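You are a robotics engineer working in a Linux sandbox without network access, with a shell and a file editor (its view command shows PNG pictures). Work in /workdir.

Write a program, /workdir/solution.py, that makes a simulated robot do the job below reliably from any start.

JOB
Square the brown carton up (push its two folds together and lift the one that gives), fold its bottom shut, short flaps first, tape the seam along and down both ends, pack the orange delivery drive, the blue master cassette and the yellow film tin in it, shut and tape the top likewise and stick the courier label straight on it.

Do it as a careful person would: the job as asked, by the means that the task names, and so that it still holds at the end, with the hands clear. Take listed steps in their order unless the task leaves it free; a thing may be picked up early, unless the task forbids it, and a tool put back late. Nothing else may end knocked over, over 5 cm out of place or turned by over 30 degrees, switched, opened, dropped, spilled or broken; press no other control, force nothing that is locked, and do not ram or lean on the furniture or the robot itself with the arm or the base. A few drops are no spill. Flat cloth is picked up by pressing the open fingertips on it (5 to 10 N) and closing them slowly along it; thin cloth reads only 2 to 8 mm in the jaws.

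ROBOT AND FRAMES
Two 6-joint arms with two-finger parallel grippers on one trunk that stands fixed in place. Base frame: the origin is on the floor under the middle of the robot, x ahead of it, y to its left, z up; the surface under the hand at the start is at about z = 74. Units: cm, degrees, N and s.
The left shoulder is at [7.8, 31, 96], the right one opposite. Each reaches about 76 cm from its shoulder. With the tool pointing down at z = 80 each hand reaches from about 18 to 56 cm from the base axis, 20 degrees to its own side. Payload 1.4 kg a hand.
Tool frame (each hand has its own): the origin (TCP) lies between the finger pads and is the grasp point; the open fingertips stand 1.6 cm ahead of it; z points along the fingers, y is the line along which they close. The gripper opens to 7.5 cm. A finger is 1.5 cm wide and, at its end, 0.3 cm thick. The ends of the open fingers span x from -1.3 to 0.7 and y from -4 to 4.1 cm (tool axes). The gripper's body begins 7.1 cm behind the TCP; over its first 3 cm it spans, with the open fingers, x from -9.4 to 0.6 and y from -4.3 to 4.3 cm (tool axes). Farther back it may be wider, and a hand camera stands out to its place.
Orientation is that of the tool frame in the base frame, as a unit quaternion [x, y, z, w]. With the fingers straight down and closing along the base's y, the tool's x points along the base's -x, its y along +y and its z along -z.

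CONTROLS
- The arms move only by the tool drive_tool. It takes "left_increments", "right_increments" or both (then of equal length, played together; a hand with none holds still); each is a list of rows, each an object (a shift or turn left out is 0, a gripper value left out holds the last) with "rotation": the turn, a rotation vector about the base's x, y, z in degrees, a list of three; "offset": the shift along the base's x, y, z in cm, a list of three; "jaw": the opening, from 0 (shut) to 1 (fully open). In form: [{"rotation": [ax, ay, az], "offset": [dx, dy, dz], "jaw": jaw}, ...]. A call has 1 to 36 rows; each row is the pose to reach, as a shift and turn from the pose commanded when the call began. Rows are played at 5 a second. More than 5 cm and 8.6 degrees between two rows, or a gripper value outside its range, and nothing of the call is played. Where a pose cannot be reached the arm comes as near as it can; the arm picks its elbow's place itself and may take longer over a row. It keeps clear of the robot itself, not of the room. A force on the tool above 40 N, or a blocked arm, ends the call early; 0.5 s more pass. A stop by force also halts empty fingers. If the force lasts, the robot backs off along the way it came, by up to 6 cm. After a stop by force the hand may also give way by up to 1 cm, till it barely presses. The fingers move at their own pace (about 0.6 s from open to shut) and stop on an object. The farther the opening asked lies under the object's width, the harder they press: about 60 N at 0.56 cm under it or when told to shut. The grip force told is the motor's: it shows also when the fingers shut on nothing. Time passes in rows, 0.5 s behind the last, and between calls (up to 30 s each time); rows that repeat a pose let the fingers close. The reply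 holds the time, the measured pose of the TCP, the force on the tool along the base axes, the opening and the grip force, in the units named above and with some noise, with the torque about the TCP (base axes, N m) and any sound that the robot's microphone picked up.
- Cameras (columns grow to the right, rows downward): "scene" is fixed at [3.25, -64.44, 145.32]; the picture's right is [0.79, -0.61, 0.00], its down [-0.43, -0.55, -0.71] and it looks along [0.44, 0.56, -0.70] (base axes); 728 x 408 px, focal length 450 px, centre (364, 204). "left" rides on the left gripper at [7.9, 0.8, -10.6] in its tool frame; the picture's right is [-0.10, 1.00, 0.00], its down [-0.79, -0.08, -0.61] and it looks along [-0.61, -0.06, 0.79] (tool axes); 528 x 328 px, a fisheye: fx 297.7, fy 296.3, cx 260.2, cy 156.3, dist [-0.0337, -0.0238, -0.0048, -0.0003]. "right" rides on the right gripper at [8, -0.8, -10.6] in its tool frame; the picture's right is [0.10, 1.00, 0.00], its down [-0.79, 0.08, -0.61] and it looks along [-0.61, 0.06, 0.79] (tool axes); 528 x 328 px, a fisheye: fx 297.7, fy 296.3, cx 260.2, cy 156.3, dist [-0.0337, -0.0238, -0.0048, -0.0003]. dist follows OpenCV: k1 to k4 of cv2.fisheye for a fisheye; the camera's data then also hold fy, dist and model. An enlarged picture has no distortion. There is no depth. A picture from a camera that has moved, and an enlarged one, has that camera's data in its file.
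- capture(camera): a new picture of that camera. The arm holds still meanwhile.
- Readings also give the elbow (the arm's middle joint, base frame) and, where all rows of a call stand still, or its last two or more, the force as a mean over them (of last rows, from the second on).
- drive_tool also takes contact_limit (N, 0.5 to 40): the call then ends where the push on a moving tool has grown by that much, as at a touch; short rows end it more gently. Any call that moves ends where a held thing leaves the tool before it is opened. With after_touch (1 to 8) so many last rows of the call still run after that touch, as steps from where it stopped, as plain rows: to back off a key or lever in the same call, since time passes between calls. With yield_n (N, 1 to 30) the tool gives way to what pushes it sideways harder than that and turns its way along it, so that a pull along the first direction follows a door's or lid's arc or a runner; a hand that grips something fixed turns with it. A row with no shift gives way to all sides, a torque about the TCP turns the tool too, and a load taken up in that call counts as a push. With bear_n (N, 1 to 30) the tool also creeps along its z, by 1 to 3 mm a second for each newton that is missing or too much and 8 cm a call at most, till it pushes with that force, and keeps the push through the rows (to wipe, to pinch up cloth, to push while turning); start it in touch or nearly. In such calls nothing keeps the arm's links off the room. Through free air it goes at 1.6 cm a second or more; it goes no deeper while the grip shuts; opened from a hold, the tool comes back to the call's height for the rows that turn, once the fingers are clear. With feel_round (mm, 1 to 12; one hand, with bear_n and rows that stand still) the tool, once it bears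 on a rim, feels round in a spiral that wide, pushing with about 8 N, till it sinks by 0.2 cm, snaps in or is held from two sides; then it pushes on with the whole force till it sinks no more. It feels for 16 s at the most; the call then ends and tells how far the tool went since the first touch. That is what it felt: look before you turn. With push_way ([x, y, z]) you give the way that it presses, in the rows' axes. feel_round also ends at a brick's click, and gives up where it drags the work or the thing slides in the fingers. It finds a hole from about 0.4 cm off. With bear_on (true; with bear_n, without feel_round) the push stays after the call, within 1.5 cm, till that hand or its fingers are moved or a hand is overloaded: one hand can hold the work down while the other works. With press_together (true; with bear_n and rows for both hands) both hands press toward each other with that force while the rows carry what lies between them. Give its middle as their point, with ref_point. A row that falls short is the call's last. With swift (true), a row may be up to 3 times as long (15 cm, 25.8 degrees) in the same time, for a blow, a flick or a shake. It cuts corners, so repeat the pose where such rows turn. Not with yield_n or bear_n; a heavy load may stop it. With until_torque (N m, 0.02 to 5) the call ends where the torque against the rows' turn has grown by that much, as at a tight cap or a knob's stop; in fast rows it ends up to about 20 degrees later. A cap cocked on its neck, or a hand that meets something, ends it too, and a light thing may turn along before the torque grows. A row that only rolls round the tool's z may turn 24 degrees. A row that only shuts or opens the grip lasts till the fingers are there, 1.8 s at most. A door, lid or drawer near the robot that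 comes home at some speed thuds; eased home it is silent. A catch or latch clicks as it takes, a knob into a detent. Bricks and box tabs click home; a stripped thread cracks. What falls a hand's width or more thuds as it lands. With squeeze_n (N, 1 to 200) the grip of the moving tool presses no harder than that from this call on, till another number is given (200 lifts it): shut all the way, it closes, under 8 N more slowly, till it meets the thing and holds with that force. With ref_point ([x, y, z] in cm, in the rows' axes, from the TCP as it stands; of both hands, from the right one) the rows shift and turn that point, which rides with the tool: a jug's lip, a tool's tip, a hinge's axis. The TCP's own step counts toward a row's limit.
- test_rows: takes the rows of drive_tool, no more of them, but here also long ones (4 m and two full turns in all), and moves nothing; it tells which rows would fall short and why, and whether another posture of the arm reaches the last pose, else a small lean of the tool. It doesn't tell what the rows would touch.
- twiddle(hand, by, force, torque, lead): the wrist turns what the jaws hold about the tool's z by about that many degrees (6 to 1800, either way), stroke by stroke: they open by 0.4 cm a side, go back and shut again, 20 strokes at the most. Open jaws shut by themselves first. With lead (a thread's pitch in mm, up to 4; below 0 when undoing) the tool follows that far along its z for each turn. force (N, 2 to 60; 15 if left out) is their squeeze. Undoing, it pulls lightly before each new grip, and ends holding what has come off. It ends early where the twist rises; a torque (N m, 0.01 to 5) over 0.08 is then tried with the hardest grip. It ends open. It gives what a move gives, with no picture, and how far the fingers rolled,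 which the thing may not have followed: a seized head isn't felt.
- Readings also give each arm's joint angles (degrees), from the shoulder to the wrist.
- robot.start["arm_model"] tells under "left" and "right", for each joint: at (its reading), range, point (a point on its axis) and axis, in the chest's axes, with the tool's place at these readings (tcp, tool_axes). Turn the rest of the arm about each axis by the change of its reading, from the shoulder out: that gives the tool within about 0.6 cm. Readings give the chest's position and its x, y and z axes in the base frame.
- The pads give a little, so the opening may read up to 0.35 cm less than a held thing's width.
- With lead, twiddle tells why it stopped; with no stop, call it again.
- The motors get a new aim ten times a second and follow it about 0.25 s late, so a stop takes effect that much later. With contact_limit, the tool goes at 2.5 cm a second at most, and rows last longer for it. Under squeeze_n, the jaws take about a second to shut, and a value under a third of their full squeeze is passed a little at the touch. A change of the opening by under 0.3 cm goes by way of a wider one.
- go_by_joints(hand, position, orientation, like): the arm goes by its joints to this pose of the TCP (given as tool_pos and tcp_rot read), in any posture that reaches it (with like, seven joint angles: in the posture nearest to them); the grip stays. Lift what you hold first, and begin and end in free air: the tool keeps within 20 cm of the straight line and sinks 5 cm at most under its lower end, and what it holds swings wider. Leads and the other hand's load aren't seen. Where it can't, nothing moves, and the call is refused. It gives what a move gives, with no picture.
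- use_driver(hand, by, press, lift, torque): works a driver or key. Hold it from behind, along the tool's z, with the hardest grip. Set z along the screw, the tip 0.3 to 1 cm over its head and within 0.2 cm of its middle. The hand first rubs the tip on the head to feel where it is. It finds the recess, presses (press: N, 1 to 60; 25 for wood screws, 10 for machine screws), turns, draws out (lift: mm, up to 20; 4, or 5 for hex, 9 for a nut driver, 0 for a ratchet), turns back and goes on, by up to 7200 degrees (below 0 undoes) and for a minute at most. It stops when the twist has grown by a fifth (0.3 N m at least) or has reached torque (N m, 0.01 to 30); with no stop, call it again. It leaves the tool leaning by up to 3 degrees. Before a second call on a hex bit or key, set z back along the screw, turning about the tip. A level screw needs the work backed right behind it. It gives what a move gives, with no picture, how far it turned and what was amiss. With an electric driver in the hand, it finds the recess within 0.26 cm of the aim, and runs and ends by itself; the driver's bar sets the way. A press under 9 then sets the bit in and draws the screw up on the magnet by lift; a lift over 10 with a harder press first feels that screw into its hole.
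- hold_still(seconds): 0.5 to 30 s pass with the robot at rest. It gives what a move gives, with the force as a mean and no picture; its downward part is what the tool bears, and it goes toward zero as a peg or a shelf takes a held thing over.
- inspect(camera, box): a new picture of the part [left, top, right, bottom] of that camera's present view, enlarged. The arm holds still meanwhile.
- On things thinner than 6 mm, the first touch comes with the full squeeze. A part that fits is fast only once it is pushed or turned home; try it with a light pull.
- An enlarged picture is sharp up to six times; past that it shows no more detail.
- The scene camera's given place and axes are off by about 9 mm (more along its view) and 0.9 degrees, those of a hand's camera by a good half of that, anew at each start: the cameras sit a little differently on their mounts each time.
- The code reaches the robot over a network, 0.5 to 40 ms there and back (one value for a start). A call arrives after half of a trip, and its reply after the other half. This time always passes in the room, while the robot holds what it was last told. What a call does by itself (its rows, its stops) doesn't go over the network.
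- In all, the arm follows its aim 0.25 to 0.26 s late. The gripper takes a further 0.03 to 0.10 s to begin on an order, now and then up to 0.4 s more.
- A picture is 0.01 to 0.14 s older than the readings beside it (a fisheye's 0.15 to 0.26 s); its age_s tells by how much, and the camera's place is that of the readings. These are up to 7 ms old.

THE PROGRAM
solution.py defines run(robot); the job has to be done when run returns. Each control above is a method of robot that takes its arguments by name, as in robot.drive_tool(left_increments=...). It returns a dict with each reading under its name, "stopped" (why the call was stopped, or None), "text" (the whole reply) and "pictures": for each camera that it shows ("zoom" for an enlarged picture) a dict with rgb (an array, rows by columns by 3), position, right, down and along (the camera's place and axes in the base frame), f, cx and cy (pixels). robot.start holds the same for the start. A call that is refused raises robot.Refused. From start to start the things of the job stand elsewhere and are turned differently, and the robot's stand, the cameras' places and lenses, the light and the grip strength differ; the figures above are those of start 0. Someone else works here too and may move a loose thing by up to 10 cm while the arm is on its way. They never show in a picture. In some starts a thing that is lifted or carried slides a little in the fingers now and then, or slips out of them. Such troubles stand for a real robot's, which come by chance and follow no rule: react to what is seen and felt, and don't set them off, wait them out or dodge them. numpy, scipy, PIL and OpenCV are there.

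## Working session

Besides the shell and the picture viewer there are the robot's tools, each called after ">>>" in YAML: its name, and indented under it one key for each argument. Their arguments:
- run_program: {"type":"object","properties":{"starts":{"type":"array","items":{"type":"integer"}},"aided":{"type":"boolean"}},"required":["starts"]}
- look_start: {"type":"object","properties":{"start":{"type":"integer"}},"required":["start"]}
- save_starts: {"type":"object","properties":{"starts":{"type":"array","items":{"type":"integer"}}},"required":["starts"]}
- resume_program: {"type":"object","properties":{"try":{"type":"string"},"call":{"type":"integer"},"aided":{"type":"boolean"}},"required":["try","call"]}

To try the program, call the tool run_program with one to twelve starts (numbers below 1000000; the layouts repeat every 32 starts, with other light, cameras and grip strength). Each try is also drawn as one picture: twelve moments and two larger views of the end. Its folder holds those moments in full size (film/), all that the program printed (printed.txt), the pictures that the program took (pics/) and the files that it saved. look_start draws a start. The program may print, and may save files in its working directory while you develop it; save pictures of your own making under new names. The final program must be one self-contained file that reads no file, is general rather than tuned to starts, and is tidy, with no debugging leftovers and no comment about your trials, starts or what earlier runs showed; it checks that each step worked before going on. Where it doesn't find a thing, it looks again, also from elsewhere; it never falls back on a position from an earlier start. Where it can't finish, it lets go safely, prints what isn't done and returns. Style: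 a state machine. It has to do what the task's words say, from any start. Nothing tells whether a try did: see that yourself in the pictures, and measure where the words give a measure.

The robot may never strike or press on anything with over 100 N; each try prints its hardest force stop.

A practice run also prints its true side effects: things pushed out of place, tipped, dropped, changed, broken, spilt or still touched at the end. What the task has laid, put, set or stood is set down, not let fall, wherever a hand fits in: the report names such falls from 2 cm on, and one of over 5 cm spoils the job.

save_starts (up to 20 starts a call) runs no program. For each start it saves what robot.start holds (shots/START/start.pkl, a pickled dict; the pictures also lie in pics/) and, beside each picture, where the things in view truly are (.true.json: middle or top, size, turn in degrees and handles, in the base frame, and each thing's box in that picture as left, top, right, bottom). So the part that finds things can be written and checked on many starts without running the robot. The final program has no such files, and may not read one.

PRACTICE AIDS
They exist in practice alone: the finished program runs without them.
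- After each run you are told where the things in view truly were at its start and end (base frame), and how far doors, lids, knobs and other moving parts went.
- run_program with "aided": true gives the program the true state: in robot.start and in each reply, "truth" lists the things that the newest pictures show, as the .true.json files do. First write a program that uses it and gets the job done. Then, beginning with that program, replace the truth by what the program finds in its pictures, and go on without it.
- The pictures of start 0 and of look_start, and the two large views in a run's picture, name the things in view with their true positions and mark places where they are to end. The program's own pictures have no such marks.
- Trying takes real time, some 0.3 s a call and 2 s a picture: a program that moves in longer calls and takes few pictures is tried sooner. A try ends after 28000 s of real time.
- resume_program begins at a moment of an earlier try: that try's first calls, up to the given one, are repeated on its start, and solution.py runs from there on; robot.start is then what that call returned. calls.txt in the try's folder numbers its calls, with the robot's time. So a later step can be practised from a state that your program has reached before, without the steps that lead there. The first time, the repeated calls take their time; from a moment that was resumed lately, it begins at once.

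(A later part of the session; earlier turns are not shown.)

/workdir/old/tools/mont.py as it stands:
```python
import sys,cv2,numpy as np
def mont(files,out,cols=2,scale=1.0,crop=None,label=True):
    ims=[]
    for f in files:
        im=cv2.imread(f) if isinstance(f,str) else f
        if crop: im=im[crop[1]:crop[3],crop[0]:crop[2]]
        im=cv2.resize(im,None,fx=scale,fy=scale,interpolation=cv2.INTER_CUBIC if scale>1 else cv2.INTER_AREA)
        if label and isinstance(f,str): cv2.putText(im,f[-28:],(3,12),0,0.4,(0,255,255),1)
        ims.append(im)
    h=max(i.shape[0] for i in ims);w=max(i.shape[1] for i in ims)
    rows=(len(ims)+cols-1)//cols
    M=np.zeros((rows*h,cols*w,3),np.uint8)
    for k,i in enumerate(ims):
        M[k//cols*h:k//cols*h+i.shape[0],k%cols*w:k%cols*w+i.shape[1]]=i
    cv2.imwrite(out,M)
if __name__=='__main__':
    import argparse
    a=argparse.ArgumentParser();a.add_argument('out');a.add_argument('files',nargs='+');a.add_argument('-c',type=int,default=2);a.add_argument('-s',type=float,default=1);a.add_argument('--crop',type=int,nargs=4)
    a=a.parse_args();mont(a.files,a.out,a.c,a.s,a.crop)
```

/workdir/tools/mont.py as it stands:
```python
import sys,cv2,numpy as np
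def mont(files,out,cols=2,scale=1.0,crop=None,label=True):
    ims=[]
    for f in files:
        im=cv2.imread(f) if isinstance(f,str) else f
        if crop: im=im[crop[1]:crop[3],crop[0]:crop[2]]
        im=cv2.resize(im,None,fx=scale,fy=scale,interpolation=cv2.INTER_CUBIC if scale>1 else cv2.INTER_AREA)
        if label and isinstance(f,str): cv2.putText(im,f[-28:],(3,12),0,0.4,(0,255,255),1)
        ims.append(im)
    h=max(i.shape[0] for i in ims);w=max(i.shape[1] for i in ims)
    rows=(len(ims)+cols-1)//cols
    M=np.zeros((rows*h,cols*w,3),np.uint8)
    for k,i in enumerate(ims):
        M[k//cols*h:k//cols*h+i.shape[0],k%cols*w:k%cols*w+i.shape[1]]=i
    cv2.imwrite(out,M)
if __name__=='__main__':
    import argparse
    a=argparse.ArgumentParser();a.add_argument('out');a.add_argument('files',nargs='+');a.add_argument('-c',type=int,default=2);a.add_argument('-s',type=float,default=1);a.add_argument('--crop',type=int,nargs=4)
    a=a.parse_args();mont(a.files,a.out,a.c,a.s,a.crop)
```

View /workdir/tmp/m.png

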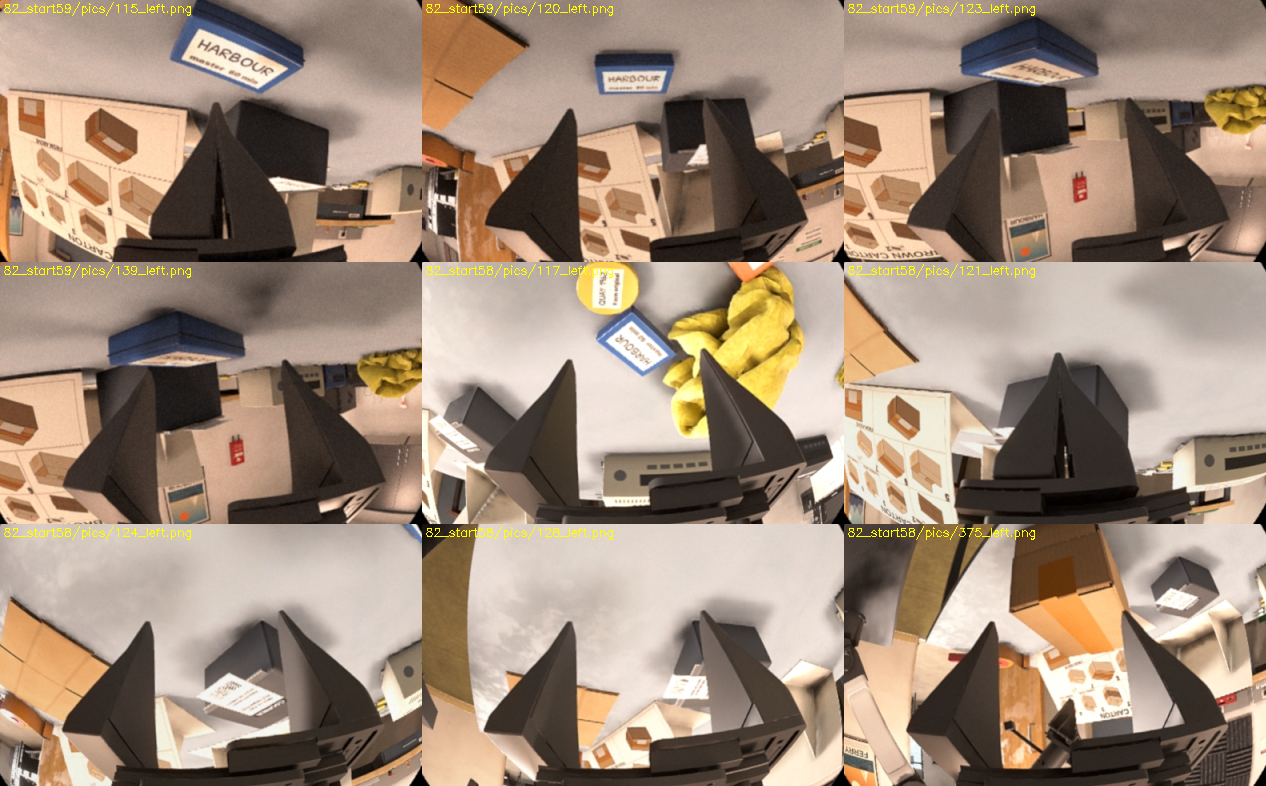

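```bash
cd /workdir && python3 - <<'E'
import pickle,numpy as np
R=pickle.load(open('runs/082_start59/rec.pkl','rb'))
for r in R[117:136]:
    y=r['reply']; print(r['n'],r['name'],[k[0] for k in r['args'] if 'incr' in k],y.get('left_joint angles'),y.get('left_force'))
R=pickle.load(open('runs/082_start58/rec.pkl','rb'))
for r in R[370:386]+R[418:431]:
    y=r['reply']; print(r['n'],r['name'],y.get('left_tool_pos'),y.get('left_width'),y.get('left_force'))
E
Q=runs/082_start58/pics; F=$(ls $Q/*left.png | awk -F'[/_]' '$5>410 && $5<500'); python3 tools/mont.py tmp/m.png $(echo $F | cut -d' ' -f1-9) -c 3 -s .8
```

```text
117 drive_tool ['l'] [33.2, 83.7, 0.0, 18.9, 49.5, 137.4, 57.5] [-7.7, 4.9, 1.7]
118 hold_still [] [33.2, 85.9, 0.0, 15.7, 50.1, 137.4, 57.4] [0.7, 0.3, -2.3]
119 capture [] None None
120 drive_tool ['l'] [17.0, 80.5, 0.0, 28.5, 35.5, 61.3, -25.3] [5.3, -2.3, -2.3]
121 drive_tool ['r'] [17.0, 81.7, 0.0, 26.1, 36.4, 61.3, -25.3] [1.4, -0.3, -0.8]
122 drive_tool ['r'] [17.0, 80.8, 0.0, 26.5, 35.5, 61.3, -25.3] [5.8, -2.1, 1.6]
123 drive_tool ['l'] [17.1, 79.4, 0.0, 27.6, 34.2, 61.9, -25.3] [4.7, -1.3, -1.8]
124 drive_tool ['l'] [16.9, 73.9, 0.0, 28.4, 37.7, 62.5, -25.8] [-6.0, 1.3, -0.1]
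125 drive_tool ['l'] [16.8, 72.5, 0.0, 27.6, 44.9, 62.9, -26.0] [-33.5, 8.7, -6.6]
126 drive_tool ['l'] [16.7, 74.6, 0.0, 29.5, 48.4, 62.7, -26.2] [5.8, -0.8, -0.6]
127 drive_tool ['r'] [16.7, 75.4, 0.0, 28.1, 49.6, 62.8, -26.2] [8.0, -2.9, -1.3]
128 drive_tool ['l'] [16.7, 73.5, 0.0, 27.7, 49.3, 62.9, -26.3] [4.7, -1.9, -0.3]
129 drive_tool ['l'] [16.2, 75.0, 0.0, 25.1, 60.5, 62.8, -26.8] [-33.1, 8.3, -5.9]
130 drive_tool ['l'] [15.8, 74.3, 0.0, 23.5, 69.7, 62.8, -27.2] [-22.6, 5.2, -3.6]
131 drive_tool ['l'] [15.4, 73.6, 0.0, 25.5, 73.5, 62.8, -27.4] [5.2, -3.3, -1.2]
132 drive_tool ['r'] [15.4, 73.8, 0.0, 25.6, 73.5, 62.9, -27.4] [6.2, -1.1, -0.7]
133 drive_tool ['l'] [15.5, 71.9, 0.0, 27.4, 72.8, 63.0, -27.4] [8.1, -1.6, -0.2]
134 drive_tool ['l'] [15.1, 70.3, 0.0, 26.7, 72.8, 63.1, -27.3] [-22.1, 4.5, -7.0]
135 drive_tool ['l'] [14.7, 71.5, 0.0, 28.1, 71.6, 63.1, -27.3] [5.5, -0.1, -0.6]
370 hold_still [26.75, 12.78, 99.05] 7.51 [-1.2, 1.5, 0.2]
371 capture None None None
372 drive_tool [26.75, 12.77, 99.05] 7.51 [0.8, 1.0, -0.3]
373 drive_tool [32.63, 43.51, 87.86] 7.51 [2.7, 0.9, 0.7]
374 hold_still [32.6, 43.48, 87.79] 7.51 [-0.3, -0.7, 0.0]
375 capture None None None
376 drive_tool [37.9, 46.03, 80.98] 7.51 [-2.8, -2.7, 0.2]
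377 hold_still [37.85, 46.14, 81.0] 7.51 [-1.2, -1.3, 0.6]
378 capture None None None
379 drive_tool [37.67, 46.12, 80.98] 7.51 [-0.7, -0.6, 0.5]
380 drive_tool [37.72, 46.15, 76.62] 7.51 [0.1, -0.3, 0.6]
381 drive_tool [37.68, 46.1, 76.51] 5.48 [-0.4, -0.4, 0.0]
382 drive_tool [37.67, 46.16, 80.73] 2.48 [0.9, 0.2, -1.2]
383 drive_tool [37.71, 46.11, 80.72] 0.32 [-1.0, 0.3, 1.0]
384 drive_tool [37.69, 46.14, 80.73] 0.0 [-0.4, 0.6, -0.3]
385 drive_tool [37.69, 46.14, 80.73] 0.0 [-0.3, -1.0, -0.5]
418 hold_still [41.99, 38.47, 86.4] 7.51 [-0.9, -0.9, 0.0]
419 capture None None None
420 drive_tool [46.83, 39.67, 81.12] 7.51 [2.4, 2.0, 0.8]
421 hold_still [46.76, 39.66, 81.1] 7.51 [0.0, 0.2, -0.3]
422 capture None None None
423 drive_tool [46.48, 39.83, 81.03] 7.51 [-2.0, -2.0, -0.1]
424 drive_tool [46.69, 39.97, 77.12] 7.51 [-0.1, -0.9, 1.7]
425 drive_tool [46.64, 39.9, 76.97] 5.54 [-0.1, -0.8, 1.6]
426 drive_tool [46.13, 39.64, 80.41] 5.54 [1.1, 0.3, -2.0]
427 drive_tool [36.53, -1.75, 96.06] 5.43 [-0.5, 0.5, -0.3]
428 drive_tool [37.19, -2.92, 88.64] 5.43 [-3.6, 5.0, 31.6]
429 drive_tool [36.94, -2.69, 89.52] 5.43 [0.7, 0.4, 1.0]
430 drive_tool [37.1, -2.82, 89.55] 5.43 [0.3, -0.1, 0.8]
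```

View /workdir/tmp/m.png

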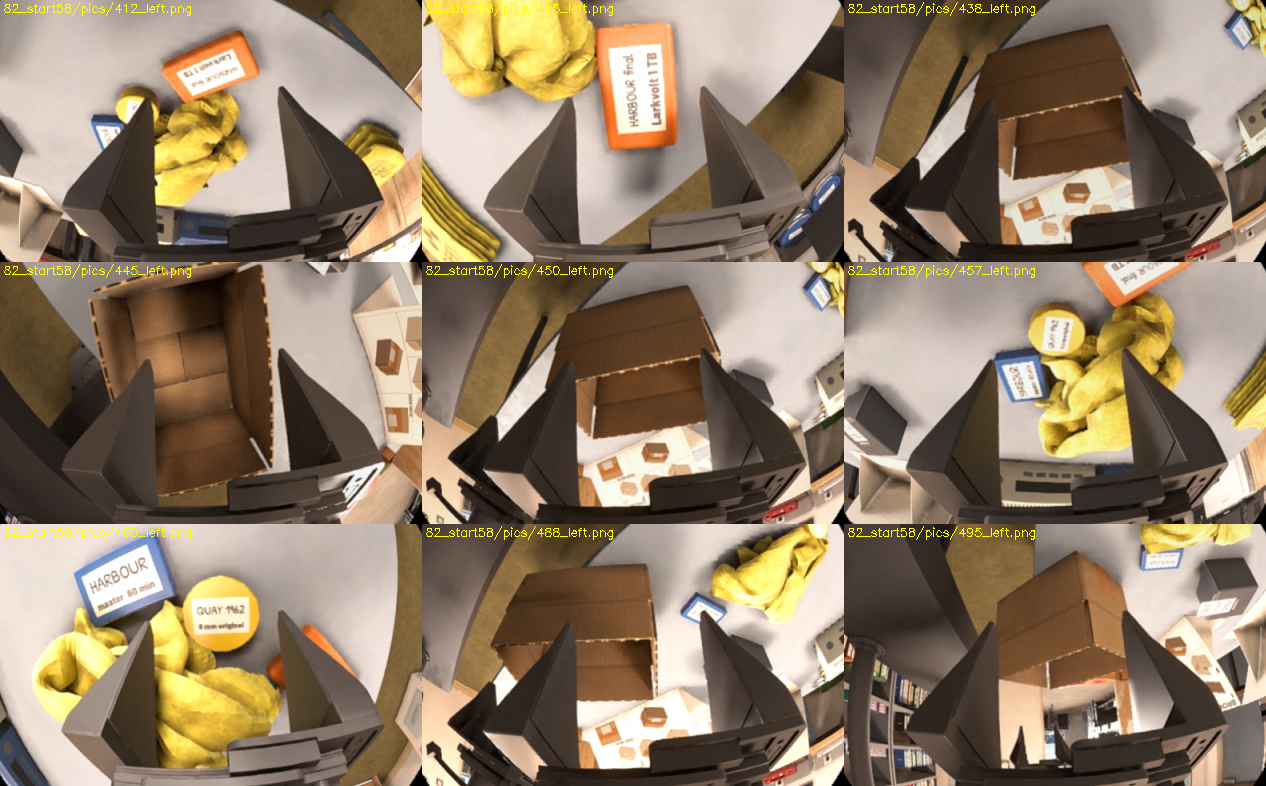

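```bash
cd /workdir && ls && wc -l src/* && cat src/f_job.py
```

```text
exp
log.txt
old
pics
runs
shots
solution.py
src
start0
tmp
tools
   318 src/a_core.py
   152 src/b_things.py
   166 src/c_pilot.py
   213 src/d_camera.py
   250 src/e_eyes.py
   943 src/f_job.py
   214 src/z_dev.py
  2256 total
# ---------------------------------------------------------------- the job

class Taper:
    """Guides the gun's roller over the carton. In the lid's frame x runs along the seam, away from the robot."""

    END = 11.6  # x of the roller's axis when it touches an end wall
    PUSH = 7.0
    DRIFT = 0.04  # the laden wrist lets the roller drift left by that much for each cm that it comes nearer
    ROLLER = Gun.TAPING_HOLD.inv() @ Gun.ROLLER

    def __init__(self, arms, lid):
        self.arms, self.lid, self.trim = arms, lid, NOTHING
        self.low = -5.1 if lid.p[2] > TABLE + 13 else -4.1  # the top's tape ends where the bottom's does

    def step(self, x, z, lean, force=NOTHING):
        """The step that has the roller at x and z on the seam and the handle leaning back."""
        c, s, _ = spoke(lean)
        axes = np.array([(s, 0, -c), (c, 0, s), (0, -1, 0)]).T @ Gun.TAPING_HOLD.R
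        return {"right": self.lid @ placing(self.ROLLER, (x, self.DRIFT * x, z), axes, force)}

    def far_steps(self):
        end = self.END
        return [self.step(10, 5.5, 20), self.step(8.5, 2.8, 8), self.step(end + 2.9, 2.2, 18), self.step(end + 2.9, self.low, 5),
                self.step(end, -1, 5, -self.PUSH * X)]

    def near_steps(self):
        end, push = -self.END, self.PUSH * X
        return [self.step(-9, 1.3, 50, -6 * Z), self.step(end - 1.6, -1, 56), self.step(end, -1, 56, push),
                self.step(end, self.low, 56, push), self.step(end - 4.5, -4, 33)]

    def steadying(self, x=1, yaw=0, tilt=35):
        """Steps that press the left fingertips on the lid, out of the other arm's way."""
        return within(self.lid, *({"left": finger("left", (x, y, z), 25, tilt, -press * Z, yaw)}
                                  for y, z, press in ((5, 4, 0), (3, 0.4, 0), (3, 0.4, 21))))

    def roller(self):
        return self.lid.inv() @ (self.arms.pose("right") @ self.ROLLER)

    def sight(self, bare, view):
        """Allow for how far off the seam the roller shows in the left hand's view; `bare` is that view without the gun."""
        ys, (x, y, z) = np.arange(-70, 71) / 10, self.roller()

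        def across(view, image, xs, zs):
            return view.sample(self.lid @ slab(xs, zs, ys).reshape(-1, len(ys), 3)[..., (0, 2, 1)], image.astype(np.float32))

        light = np.log(across(bare, bare.light * bare.seen, range(-1, 4), [0]).mean(0) + 0.01)
        dip = (np.minimum(np.roll(light, 4), np.roll(light, -4)) - light) * (np.abs(ys) < 2.5)
        changed = ramp(np.abs(np.log((view.smooth + 9) / (bare.smooth + 9))).max(-1), 0.2, 0.4)
        tape = ramp(view.strength, 0.3, 0.5) * (1 + changed) - 1
        band = across(view, tape * view.seen, [x - 1.2], z - np.linspace(0.4, 1.8, 6)).mean(0)
        match = np.convolve(band, np.ones(49) / 49, "same")
        if match.max() < 0.3:
            raise Trouble("the tape gun's roller does not show over the seam")
        seam, trust = (ys[dip.argmax()], min(match.max() / 0.65, 1) ** 2) if dip.max() > 0.06 else (0.0, 0.5)
        self.lid = self.lid @ Pose(max(trust, 0.5) * (seam + y - ys[match > match.max() - 0.01].mean()) * Y)

    def roll(self, x, z, lean, push=NOTHING, slack=0.7):
        """Take the roller to a place, trimming the force on the axes that it is free on; tells if tape was heard to unwind."""
        arms, free, calls = self.arms, push == 0, len(self.arms.heard)
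        limit = vec(3.0, 1.0 if push.any() else 2.0, 3.0)
        for _ in range(4):
            arms.move(self.step(x, z, lean, push + self.trim * free), speed=5, spin=25)
            miss = ((x, self.DRIFT * x, z) - self.roller()) * free
            give = arms.model["right"].give(arms.joints("right"), self.ROLLER) @ self.lid.R
            compliance = np.radians(give.T @ (give * ArmModel.STIFFNESS[:, None]))
            self.trim = np.clip((self.trim + np.linalg.solve(compliance, miss)) * free, -limit, limit)
            if np.abs(miss[::2] if push.any() else miss).max() < slack:
                break
        if np.abs(miss[::2]).max() > 4.5:
            raise Trouble("the tape gun is held up")
        return "rip" in " ".join(arms.heard[calls:])

    def up_far_end(self):
        """Tells whether the tape was heard to take."""
        end = self.END
        self.arms.move(self.far_steps()[2], speed=8)
        self.roll(end + 2.4, self.low, 5, slack=0.4)
        self.roll(end, self.low, 5, -1.5 * X, 0.45)
        self.lid = self.lid @ Pose(np.clip(self.roller()[0] - end, -1.5, 1.5) * X)
        unwound = [self.roll(end, z, 5, -self.PUSH * X) for z in np.linspace(self.low, -2.2, 4)]
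        unwound += [any(self.roll(end, z, 5, -self.PUSH * X) for z in (-1.3, -0.9, -0.5))]
        self.roll(end, -0.4, 5, -2.5 * X)
        self.roll(end, 0.2, 5, -1.2 * X)
        self.roll(end - 1.0, 1.9, 7)
        self.roll(9.2, 1.9, 7, slack=0.5)
        self.roll(9.2, 1.4, 8, -3 * Z)
        return sum(unwound) > 1

    def begin_seam(self):
        """Roll toward the left hand, as far as it takes for the tape to hold the flaps."""
        unwound = [self.roll(x, 1.5, 9, -self.PUSH * Z) for x in (9.0, 7.7, 6.3)]
        unwound += [any(self.roll(x, 1.5, 10, -self.PUSH * Z) for x in (5.0, 4.3, 3.7))]
        if not any(unwound):
            raise Trouble("the tape did not take on the flaps")

    def finish_seam(self):
        for x in np.linspace(3.4, -9.2, 8):
            lean = np.interp(x, (-9, -5, 1, 9), (50, 34, 18, 8))
            self.roll(x, 1.5, lean, -self.PUSH * Z)
            if abs(self.roller()[1] - self.DRIFT * x) > 0.8:  # the roller has strayed, and cannot slip back while it presses
                self.roll(x, 1.7, lean)
                self.roll(x, 1.5, lean, -self.PUSH * Z)

    def down_near_end(self):
        """The gun's cheek catches on the wall's edge, so the roller hops over it. Then the gun tips till its blade cuts."""
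        arms, end, push = self.arms, -self.END, self.PUSH * X
        self.roll(-10, 1.8, 54, -Z, 1.5)
        self.roll(end - 1.4, 1.3, 56, slack=1.0)
        unwound, wall = [], end
        for z in (-0.8, -1.2, *np.linspace(-2.6, -5.6, 6)):
            if z > -2 and any(unwound):
                continue
            if z > -3 or self.roller()[2] > z + 1.7:
                self.trim, out = NOTHING, wall - (1.2 if z > -3 else 1.6)
                self.roll(out, self.roller()[2], 56, slack=3.0)
                self.roll(out, z, 56, slack=0.5)
                unwound += [self.roll(end, z, 56, 0.3 * push, 2.0)]
                wall = np.clip(self.roller()[0], end - 1.5, wall)
            unwound += [self.roll(end, z, 56, push, 2.0 if z > -2 else 1.0)]
            if self.roller()[2] < (self.low + 0.2 if sum(unwound) > 2 else -4.9):
                break
        for lean in (48, 42, 37, 32):
            calls = len(arms.heard)
            self.roll(end, self.low + 0.5, lean, 4 * X, 3.0)
            if " ".join(arms.heard[calls:]).strip().endswith("snap"):
                break
        arms.move(self.near_steps()[-1], speed=6)


class Job:
    """The state machine. Each state does one step, checks it, and returns the state to go on with."""

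    def __init__(self, robot):
        self.arms = Arms(robot)
        self.carton, self.gun, self.feeder = Carton(), Gun(), Feeder()
        self.items = [Item("delivery drive", "orange", (9.1, 5.5, 2.0), (6.4, 3.7), 3.6),
                      Item("film tin", "yellow", (5.5, 5.5, 2.1), (3.9, 2.8), -5.6),
                      Item("master cassette", "blue", (7.5, 5.2, 1.7), (6.0, 3.6), 0.5, layer=2.1)]
        self.pilot = Pilot(self.arms, [self.carton, self.gun, self.feeder, *self.items])
        self.eyes = Eyes(self.arms, self.pilot)
        self.unpacked = list(self.items)
        self.gun_home = self.flat_place = self.tape_place = self.pack_place = None
        self.held = {}  # for a hand: what it holds, and the pose in which it took it
        self.label_tilt = self.label_skew = 0.0
        self.far_end_heard, self.mended = False, collections.Counter()
        self.gaps = itertools.cycle((0.7, 0.5, 1.0))  # openings that bring the right hand's upper fingertip up to the crease

    def run(self):
        again = {self.square_up: self.lay_out, self.widen: self.lay_out, self.stand_up: self.lay_out,
                 self.short_flaps: self.spread_flaps, self.long_flaps: self.spread_flaps, self.take_gun: self.long_flaps,
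                 self.tape: self.long_flaps, self.lay_gun_down: self.check_tape, self.check_tape: self.long_flaps,
                 self.pack: self.look_inside, self.stick_label: self.check_label}
        state, troubles = self.survey, collections.Counter()
        while state:
            try:
                state = state()
            except (Trouble, self.arms.robot.Refused) as trouble:
                print(f"{state.__name__}: {trouble}")
                troubles[state] += 1
                if not self.recover() or troubles[state] > 3:
                    print(f"Not done: {state.__name__} and the steps after it.")
                    return
                state = again.get(state, state)

    def recover(self):
        """Put down what the hands hold, take them away and look at the carton; tells whether that went well."""
        arms, pilot = self.arms, self.pilot
        for _ in range(3):
            try:
                for hand in HANDS[::-1]:
                    pose, empty = arms.pose(hand), not len(pilot.cargo[hand])
                    arms.move({hand: pose}, jaws={hand: min(arms.width(hand) + 1.5, OPENING)} if empty else {})
                    rise, highest = (3.5, 25) if empty else (8.0, 41)
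                    for _ in range(6):
                        if arms.pose(hand).p[2] < np.clip(pose.p[2] + rise, TABLE + 19, TABLE + highest):
                            arms.move({hand: arms.pose(hand).shifted(3 * Z - pose.R[:, 2])}, speed=8)
                for hand in list(self.held):
                    self.put_back(hand)
                pilot.park()
                if not self.carton.taped:
                    self.carton.long = min(self.carton.long, Carton.SPRUNG)
                if self.gun_home:
                    self.eyes.locate(self.carton)
                return True
            except (Trouble, arms.robot.Refused) as trouble:
                print(f"recover: {trouble}")
        return False

    def grip(self, hand, thing, width, balls, squeeze=200):
        """Shut the fingers on a thing; `balls` fill it, in the tool frame."""
        self.arms.move(jaws={hand: 0}, squeeze_n=squeeze)
        if abs(self.arms.width(hand) - width) > 0.7:
            raise Trouble(f"the {thing.name} is not in the fingers")
        self.held[hand], self.pilot.cargo[hand] = (thing, self.arms.aim[hand]), np.array(balls)
        self.pilot.things.remove(thing)

    def let_go(self, hand, wider):
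        self.arms.load[hand], self.pilot.cargo[hand] = (0.0, NOTHING), np.empty((0, 4))
        self.arms.move({hand: self.arms.aim[hand]})
        self.arms.move(jaws={hand: min(self.arms.width(hand) + wider, OPENING)}, squeeze_n=200)
        self.pilot.things.append(self.held.pop(hand)[0])

    def leave(self, hand):
        """Let go of a thing on the table and lift the hand off it."""
        self.let_go(hand, 2.8)
        self.arms.move({hand: self.arms.aim[hand].shifted(7 * Z)})

    def put_back(self, hand):
        """Lay what a hand holds where it was taken, unless it has slipped out."""
        _, hold = self.held[hand]
        if self.arms.width(hand) > 1:
            self.pilot.park(OTHER[hand])
            self.pilot.go({hand: hold.shifted(7 * Z)})
            self.arms.move({hand: hold}, speed=6)
        self.leave(hand)

    def come_to(self, thing, hand, plan, opening):
        """Go to the first of the steps that plan() gives and look again from there; returns the steps planned anew."""
        for _ in range(4):
            self.pilot.go(plan()[0], {hand: opening})
            before = thing.frame.p
            if not self.eyes.measure(thing, self.eyes.look([hand])):
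                self.eyes.locate(thing, [hand])
            if np.linalg.norm(thing.frame.p - before) < 1.5:
                steps = plan()
                self.pilot.go(steps[0], {hand: opening})
                return steps
        raise Trouble(f"the {thing.name} does not stay in its place")

    # ---- looking round and making room

    def survey(self):
        self.eyes.survey(self.carton, [self.gun, self.feeder, *self.items])
        self.eyes.locate(self.gun, ["right"])
        for thing in (self.feeder, *self.items):
            self.eyes.locate(thing, ["left"])
        self.gun_home = self.gun.frame
        return self.turn_gun

    def turn_gun(self):
        """Slide the gun out of the carton's way, and round to where the wrist can take it for taping."""
        x, y, own = self.gun.values
        away = min(y, max(self.eyes.side + 6.5, -47.5))

        def plan(yaw, nearer, aside):
            return within(level(x - nearer, aside, yaw), {"right": Gun.TAPING_HOLD}, {"right": Gun.TAPING_HOLD.shifted(7 * Z)})

        if y > away + 2.5 or self.pilot.choose(plan, yaw=[own], nearer=[0], aside=[y])[1] < 0:
            choice, _ = self.pilot.choose(plan, yaw=range(30, 75, 10), nearer=(0, 2, 4, 6, 8), aside=[away])
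            self.slide_gun(level(x - choice["nearer"], choice["aside"], choice["yaw"]))
        return self.plan

    def plan(self):
        """Pick the places where the carton is squared up, taped and packed."""
        front, pilot = self.eyes.front, self.pilot
        fixed = Solids(self.feeder.parts() + self.gun.parts())

        def spots(x, y, outline):
            grid = [vec(x + dx, y + dy, TABLE) for dx in (0, 2, -2, -4, 4) for dy in range(-10, 15, 2)]
            return sorted(grid, key=lambda p: 2 * abs(p[0] - x) + abs(p[1] - y) - 9 * min(0, fixed.distance(p + outline).min()))[:9]

        def taping(spot, yaw):
            tapers = [Taper(self.arms, level(*spot[:2], yaw, height)) for height in (16.4, 10.1)]
            return [step for taper in tapers for step in
                    taper.far_steps() + [{**taper.steadying()[-1], **step} for step in taper.near_steps()]]

        def packing(spot, yaw):
            return [step for item in self.items for step in self.lowering(item, level(*spot[:2], yaw))]

        def squaring(spot):
            return [step for phase in self.popping(Pose(spot + 11.6 * Y)) + self.clasping(Pose(spot)) for step in phase[:7]]

        choice, _ = pilot.choose(taping, spot=spots(np.clip(front + 10, 44, 48), -3, drum(0, 0, 14.5, [3])), yaw=(-28, -33, -23))
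        self.tape_place = level(*choice["spot"][:2], choice["yaw"])
        choice, _ = pilot.choose(packing, spot=spots(np.clip(front + 9, 38, 47), max(3, front - 26), drum(0, 0, 13, [3])), yaw=(60, 50, 70))
< truncated lines 297-671 >
...egin = self.facing(heading(place.R[:, 0]))
            if (begin.gap(place) < tolerance).all():
                return
            if carton.long:
                self.carry(*(begin.toward(place, share).shifted(3.8 * Z) for share in (0, 0.5, 1)))
            else:
                self.tow(begin, place)
            carton.values[:3] = *place.p[:2], heading(place.R[:, 0])
            self.eyes.locate(carton)
            tolerance = 1.25 * np.array(tolerance)
        raise Trouble("the carton did not slide to its place")

    def tow(self, begin, place):
        """Pinch an open long flap and draw the carton by it."""
        arms, least = self.arms, wrap(heading(place.R[:, 0]) - heading(begin.R[:, 0]))

        def plan(hand, side, back, lean, pitch, angle):
            hold = Pose((0, side * 6.67, self.carton.lid + 4.4), turn(Z, back) @ turn(Y, -lean) @ DOWN)
            way = [Pose(begin.toward(place, share).p, turn(Z, share * angle) @ begin.R) @ hold for share in np.linspace(0, 1, 7)]
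            first, last = (Pose(pose.p + 5 * Z, turn(spoke(self.pilot.outward(hand, pose.p) - 90), pitch) @ pose.R)
                           for pose in (way[0], way[-1]))
            return [{hand: pose} for pose in (first, *way, last)]

        steps = self.pilot.steps(plan, self.pilot.solids(self.carton), hand=("right", "left"), side=(1, -1), back=(0, 180),
                                 lean=(0, 15, -15, 30, -30), pitch=(10, 25), angle=(least, least - math.copysign(180, least)))
        (hand,) = steps[0]
        self.pilot.park(OTHER[hand])
        self.pilot.go(steps[0], {hand: 4.5})
        arms.move(steps[1], speed=6)
        arms.move(jaws={hand: 0})
        arms.move(*steps[2:-1], spin=30, speed=10)
        arms.move(jaws={hand: 3.5})
        arms.move(steps[-1], speed=8)

    def long_flaps(self):
        """Fold both long flaps down and leave the left hand's open fingers across the seam."""
        carton, arms = self.carton, self.arms
        self.swing(self.tape_place)
        lid = self.facing(0, carton.lid)

        def plan(hand, pitch, tilt, x):
            def on(angle, gap=0.0):
                c, s, _ = spoke(angle)
                normal = vec(0, c, s)
                at = vec(x, 6.67 - 5.4 * s, 5.4 * c - 0.18) + (0.4 + gap) * normal
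                return either(hand, at, pitch, tilt - angle * 20 / 90, -min(0.3 * angle, 7.5) * normal)
            return within(lid, on(0, 2.5), *(on(angle) for angle in (0, 10, 25, 40, 55, 70, 80, 90)))

        steps = self.pilot.pair(plan, self.pilot.solids(carton), pitch=(15, 25, 35, 45, 55), tilt=(48,), x=(0, -2, -4))
        self.fold(steps, (5, 8), 4, 6.0 if carton.long else 3.5)
        if any((lid.inv() @ arms.tip(hand))[2] > 1.8 for hand in HANDS):
            raise Trouble("the long flaps did not go down")
        carton.long = 90

        def spread(y, z, press=0.0):
            return {"left": finger("left", (-4.3, y, z), 33, 0, -press * Z)}

        keep = finger("right", lid.inv() @ arms.tip("right"), 10, 52, -8.5 * Z)
        arms.move(*within(lid, {"left": finger("left", (-2, 4.3, 7.5), 35, 20), "right": keep}))
        arms.move(*within(lid, spread(1.8, 6.5)), jaws={"left": 3.6})
        arms.move(*within(lid, spread(1.3, 4), spread(0.1, 2.5, 5), spread(-0.3, 0.5, 8), spread(-0.1, 0.5, 22)), speed=4)
        arms.move(*within(lid, {"right": finger("right", (0, -10, 6), 10, 52)}))
        return self.take_gun

    # ---- taping

    def slide_gun(self, goal):
        """Slide the gun round over the table by its handle."""
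        gun, hold = self.gun, Gun.SLIDING_HOLD
        self.grasp_gun(hold, 3.0)
        self.arms.move(*({"right": gun.frame.toward(goal, share) @ hold} for share in np.linspace(0, 1, 6)))
        gun.values[:] = *goal.p[:2], heading(goal.R[:, 0])
        self.leave("right")
        self.eyes.locate(gun, ["right"])

    def grasp_gun(self, hold, borne):
        gun, to_tool = self.gun, hold.inv()
        _, grasp = self.come_to(gun, "right", lambda: within(gun.frame, {"right": hold.shifted(9 * Z)}, {"right": hold}), 6)
        self.arms.move(grasp, speed=8)
        self.grip("right", gun, 2.2, np.column_stack([to_tool @ [(0, 0, 2.9), Gun.ROLLER, (-17.5, -2.5, 2.9)], (6.0, 3.0, 2.0)]))
        self.arms.load["right"] = (borne, to_tool @ Gun.MIDDLE)

    def take_gun(self):
        """Take the gun with the camera on the roller's side."""
        arms = self.arms
        self.eyes.locate(self.gun, ["right"])
        self.turn_gun()
        self.grasp_gun(Gun.TAPING_HOLD, Gun.WEIGHT)
        hold = arms.aim["right"]
        arms.move({"right": hold.shifted(Z)}, {"right": hold.shifted(9 * Z)}, speed=8)
        return self.tape

    def tape(self):
        """Roll tape up the far end, along the seam and down the near end, and tip the gun to cut it."""
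        carton, arms, pilot = self.carton, self.arms, self.pilot
        lid = self.facing(0, carton.lid)
        taper, bare = Taper(arms, lid), self.eyes.look(["left"])
        pilot.go(taper.far_steps()[0])
        arms.move(taper.far_steps()[1], speed=6)
        taper.sight(*bare, *self.eyes.look(["left"]))
        self.far_end_heard = taper.up_far_end()
        taper.begin_seam()
        carton.taped = True

        def aside(yaw, pitch):
            return within(lid, {"left": finger("left", (0, 17, 7), pitch, 0, yaw=yaw)})

        arms.move(*within(lid, *({"left": finger("left", at, pitch)} for at, pitch in (((-5, 0, 0.5), 33), ((-6, 2, 3), 40), ((-6, 9, 3), 40)))), speed=8)
        arms.move(*pilot.steps(aside, pilot.solids(), yaw=(-30, -15, 0), pitch=(35, 45)))
        taper.finish_seam()

        def steady(**values):
            return [{**left, **right} for right in [{}] + taper.near_steps() for left in taper.steadying(**values)]

        steadying = pilot.steps(steady, x=(1, 3, -1, 5), yaw=(0, -20, 20), tilt=(35, 28, 42))[:3]
        pilot.go(steadying[0], {"left": 0})
        arms.move(*steadying[1:], speed=6)
        taper.down_near_end()
        arms.move(*steadying[::-1], speed=10)
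        return self.lay_gun_down

    def lay_gun_down(self):
        self.put_back("right")
        return self.check_tape

    def check_tape(self):
        """Look for gaps in the tape, along the seam and down both ends, and feel whether it holds the flaps down."""
        carton, eyes = self.carton, self.eyes
        views = eyes.locate(carton)
        lid = self.facing(0, carton.lid)
        far, near = (lid @ Pose(R=turn(Z, yaw)) @ Pose(10.35 * X, turn(Y, 90)) for yaw in (0, 180))
        views += eyes.lookout({"right": far @ (15 * Z)}, 7, aside=90, lean=0) + eyes.lookout({"left": near.p}, 7, lean=30)
        stretches = (eyes.tape_contrast(views, lid, range(-9, 10)), eyes.tape_contrast(views, near, (1, 2, 3)),
                     np.nan_to_num(eyes.tape_contrast(views, far, (1, 2, 3))) + self.far_end_heard)
        if self.feel(carton.lid + 1.2):
            carton.taped = False
            raise Trouble("the tape does not hold the flaps")
        if any((np.maximum(contrast[1:], contrast[:-1]) < 0.12).any() for contrast in stretches):
            self.mended[carton.floored] += 1
            if self.mended[carton.floored] < 3:
                return self.long_flaps
            print("Not done: the tape seems to have a gap.")
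        return self.take_label if carton.floored else self.turn_over

    def feel(self, height):
        """Tells whether the left fingertips meet a long flap on their way down to a height."""
        def plan(pitch):
            return within(self.facing(0, height), *({"left": finger("left", (0, 3, z), pitch)} for z in (6, 0)))

        over, down = self.pilot.steps(plan, pitch=(15, 25, 35))
        self.pilot.go(over, {"left": 0})
        self.arms.move(down, speed=6, dwell=1)
        push = self.arms.push("left")
        self.arms.move(over)
        return push[2] < -4.5

    # ---- turning over and packing

    def turn_over(self):
        """Lift the carton by the long flaps that it stands on, so that it swings round, and set it on its bottom."""
        carton, others = self.carton, self.pilot.solids(self.carton)
        self.swing(self.tape_place, (3.0, 12.0))
        begin, swept = self.facing(0), slab(range(0, 19, 2), (-8, 0, 8), [5])
        frame = max((level(*begin.p[:2], yaw) for yaw in (0, -10, -20, -30)), key=lambda f: min(others.distance(f @ swept).min(), 0))
        way = ((-2.8, 3.8), (-1.5, 7), (0, 11), (-2, 13.7), (-2, 16.5), (0, 19.7), (2.8, 19.7), (2.8, 12.7))
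        self.carry(begin @ Pose((-2.8, 0, 3.8)), *(frame @ Pose((x, 0, z)) for x, z in way))
        carton.floored, carton.taped, carton.short, carton.long = True, False, 0, 0
        self.eyes.locate(carton)
        if self.feel(carton.lid + carton.FLAP - 2.3):
            carton.floored, carton.taped, carton.short, carton.long = False, True, 90, 90
            raise Trouble("the carton did not swing round")
        return self.pack

    def lowering(self, item, frame):
        """Steps that take an item into the carton, the hand leaning to keep its camera and wrist off the flaps."""
        end = np.sign(item.place)
        x = end * max(abs(item.place), 2.5)
        return within(frame, *({"left": finger("left", (x, -1.1, z), -12 if item.layer else -17, -11 * end, yaw=90 + 90 * end)}
                               for z in (20, 6 + item.layer, 2.1 + item.layer)))

    def pack(self):
        """Put the next item into the carton."""
        carton, arms, pilot, item = self.carton, self.arms, self.pilot, self.unpacked[0]
        self.swing(self.pack_place, (3.0, 10.0))
        pilot.park("right")
        self.eyes.locate(item, ["left"])
        self.make_handy(item, [carton.frame @ slab((-10.5, 10.5), (-7, 7), (0, 9))])
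        frame = self.facing(heading(self.pack_place.R[:, 0]))
        over, low, down = self.lowering(item, frame)
        offset = max(2.5 - abs(item.place), 0)

        def plan(yaw, lean):
            return within(item.frame @ Pose(R=turn(Z, yaw)), *({"left": finger("left", (-offset, 0, z), -lean)} for z in (5, 0.45)))

        above, grasp = self.come_to(item, "left", lambda: pilot.steps(
            plan, pilot.solids(item), OPENING, yaw=range(0, 360, 45 if item.round else 180),
            lean=np.arange(12 if item.layer else 17, -4, -2.5)), OPENING)
        arms.move(grasp, speed=6)
        self.grip("left", item, item.width, [(side * (item.length / 2 - 3) - offset, 0, 1.0, 2.5) for side in (1, -1)], 30)
        arms.move(above, speed=8)
        pilot.go(over)
        arms.move(low, speed=10)
        arms.move(down, speed=4)
        self.let_go("left", 1.2)
        arms.move(low, over, speed=10)
        return self.look_inside

    def look_inside(self):
        """See whether the item lies in the carton; if not, it is fetched again."""
        item, frame = self.unpacked[0], self.facing(heading(self.pack_place.R[:, 0]))
        self.pilot.go(self.lowering(item, frame)[0], {"left": OPENING})
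        (view,) = self.eyes.look(["left"])
        colour = "vivid orange" if item.colour == "orange" else item.colour  # the card round it is a dull orange
        if view.area(colour, frame.shifted((2.7 + item.layer) * Z), 18, 11) > 3:
            self.unpacked.remove(item)
            item.values = None
        else:
            item.tumbled()
        self.eyes.locate(self.carton)
        return self.pack if self.unpacked else self.spread_flaps

    # ---- label, and tidying up

    def take_label(self):
        """Pinch the label's free end and peel it off the feeder."""
        arms, pilot, feeder = self.arms, self.pilot, self.feeder
        self.swing(self.tape_place, (4.0, 10.0))
        self.eyes.locate(feeder, ["left"])

        def plan(pitch, tilt):
            return within(feeder.frame, *({"left": finger("left", (x, 0, z), pitch, tilt, roll=-90)}
                                          for x, z in ((-8, 8), (-3.8, 7.5), (-6.8, 9), (-11, 14))))

        choice, _ = pilot.choose(plan, pilot.solids(feeder), 3.4, pitch=(65, 60, 55), tilt=(10, 20, 30, 40, 0))
        before, edge, *away = plan(**choice)
        self.label_tilt, self.label_skew = choice["tilt"], 0.0
        pilot.go(before, {"left": 3.4})
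        arms.move(edge, speed=5)
        arms.move(jaws={"left": 0})
        arms.move(*away, speed=4)
        (behind,) = self.eyes.look(["left"])
        pilot.cargo["left"] = np.array([(0, 0, z, 4.0) for z in (4, 8)])
        pilot.go(self.offering(-2, -4.5, 8))
        label = Pose(arms.tip("left"), self.facing(0).R @ turn(Y, 30)) @ Pose(3.9 * X)
        match, skew = self.eyes.find_label(self.eyes.lookout({"right": label.p}, 7, lean=0), label)
        if match < 0.25 and behind.area("pale", feeder.frame @ Pose((0.9, 0, 7.5)), 5, 5) > 10:
            pilot.cargo["left"] = np.empty((0, 4))
            raise Trouble("the label stayed on its feeder")
        if match > 0.3 and abs(skew) > 7:  # it has turned in the fingers
            self.label_skew = 0.7 * skew
        return self.stick_label

    def offering(self, x, y, z):
        """The step that holds the label, sloping down along the seam, at a place over the lid."""
        pose = finger("left", (x, y, z), 64, self.label_tilt, yaw=-self.label_skew, roll=-90)
        return {"left": self.facing(0, self.carton.lid) @ pose}

    def stick_label(self):
        """Lay the label's far end on the lid, hold it there with the right hand, slip the left one out and press it on."""
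        arms, pilot, left = self.arms, self.pilot, self.offering

        def right(x, z, press=0.0):
            return {"right": self.facing(0, self.carton.lid) @ finger("right", (x, 0, z), 35, 0, -press * Z, yaw=65)}

        arms.move(left(-2, 0, 8))
        arms.move(left(-2, 0, 4.5), left(-3.1, 0, 1.6), speed=3)
        pilot.cargo["left"] = np.zeros((1, 4))
        pilot.go(right(4, 4), {"right": 0})
        pilot.cargo["left"] = np.empty((0, 4))
        arms.move(right(4, 0.3), right(4, 0.3, 8), speed=5)
        arms.move(left(-3.1, 0, 1.8), jaws={"left": 1.1}, dwell=3)
        arms.move(left(-5.4, 0, 2.2), left(-8, 0, 2.5), left(-10, 0, 5), speed=4)
        pilot.park("left")
        arms.move(right(4, 0.3), right(4, 3), right(-3, 3), right(-3, 0.3), right(-3, 0.3, 8), right(-3, 0.3), right(-3, 5), speed=5)
        return self.check_label

    def check_label(self):
        views = self.eyes.locate(self.carton)
        match, skew = max(self.eyes.find_label([view], self.facing(0, self.carton.lid)) for view in views)
        if match < 0.25 or abs(skew) > 8:
            print("Not done: the label does not lie straight on the lid.")
        return self.tidy

    def tidy(self):
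        """Slide the gun back to where it lay and take the hands away."""
        self.eyes.locate(self.gun, ["right"])
        if (self.gun.frame.gap(self.gun_home) > (2.5, 12)).any():
            self.slide_gun(self.gun_home)
        self.pilot.park()
        return None


def run(robot):
    Job(robot).run()
```

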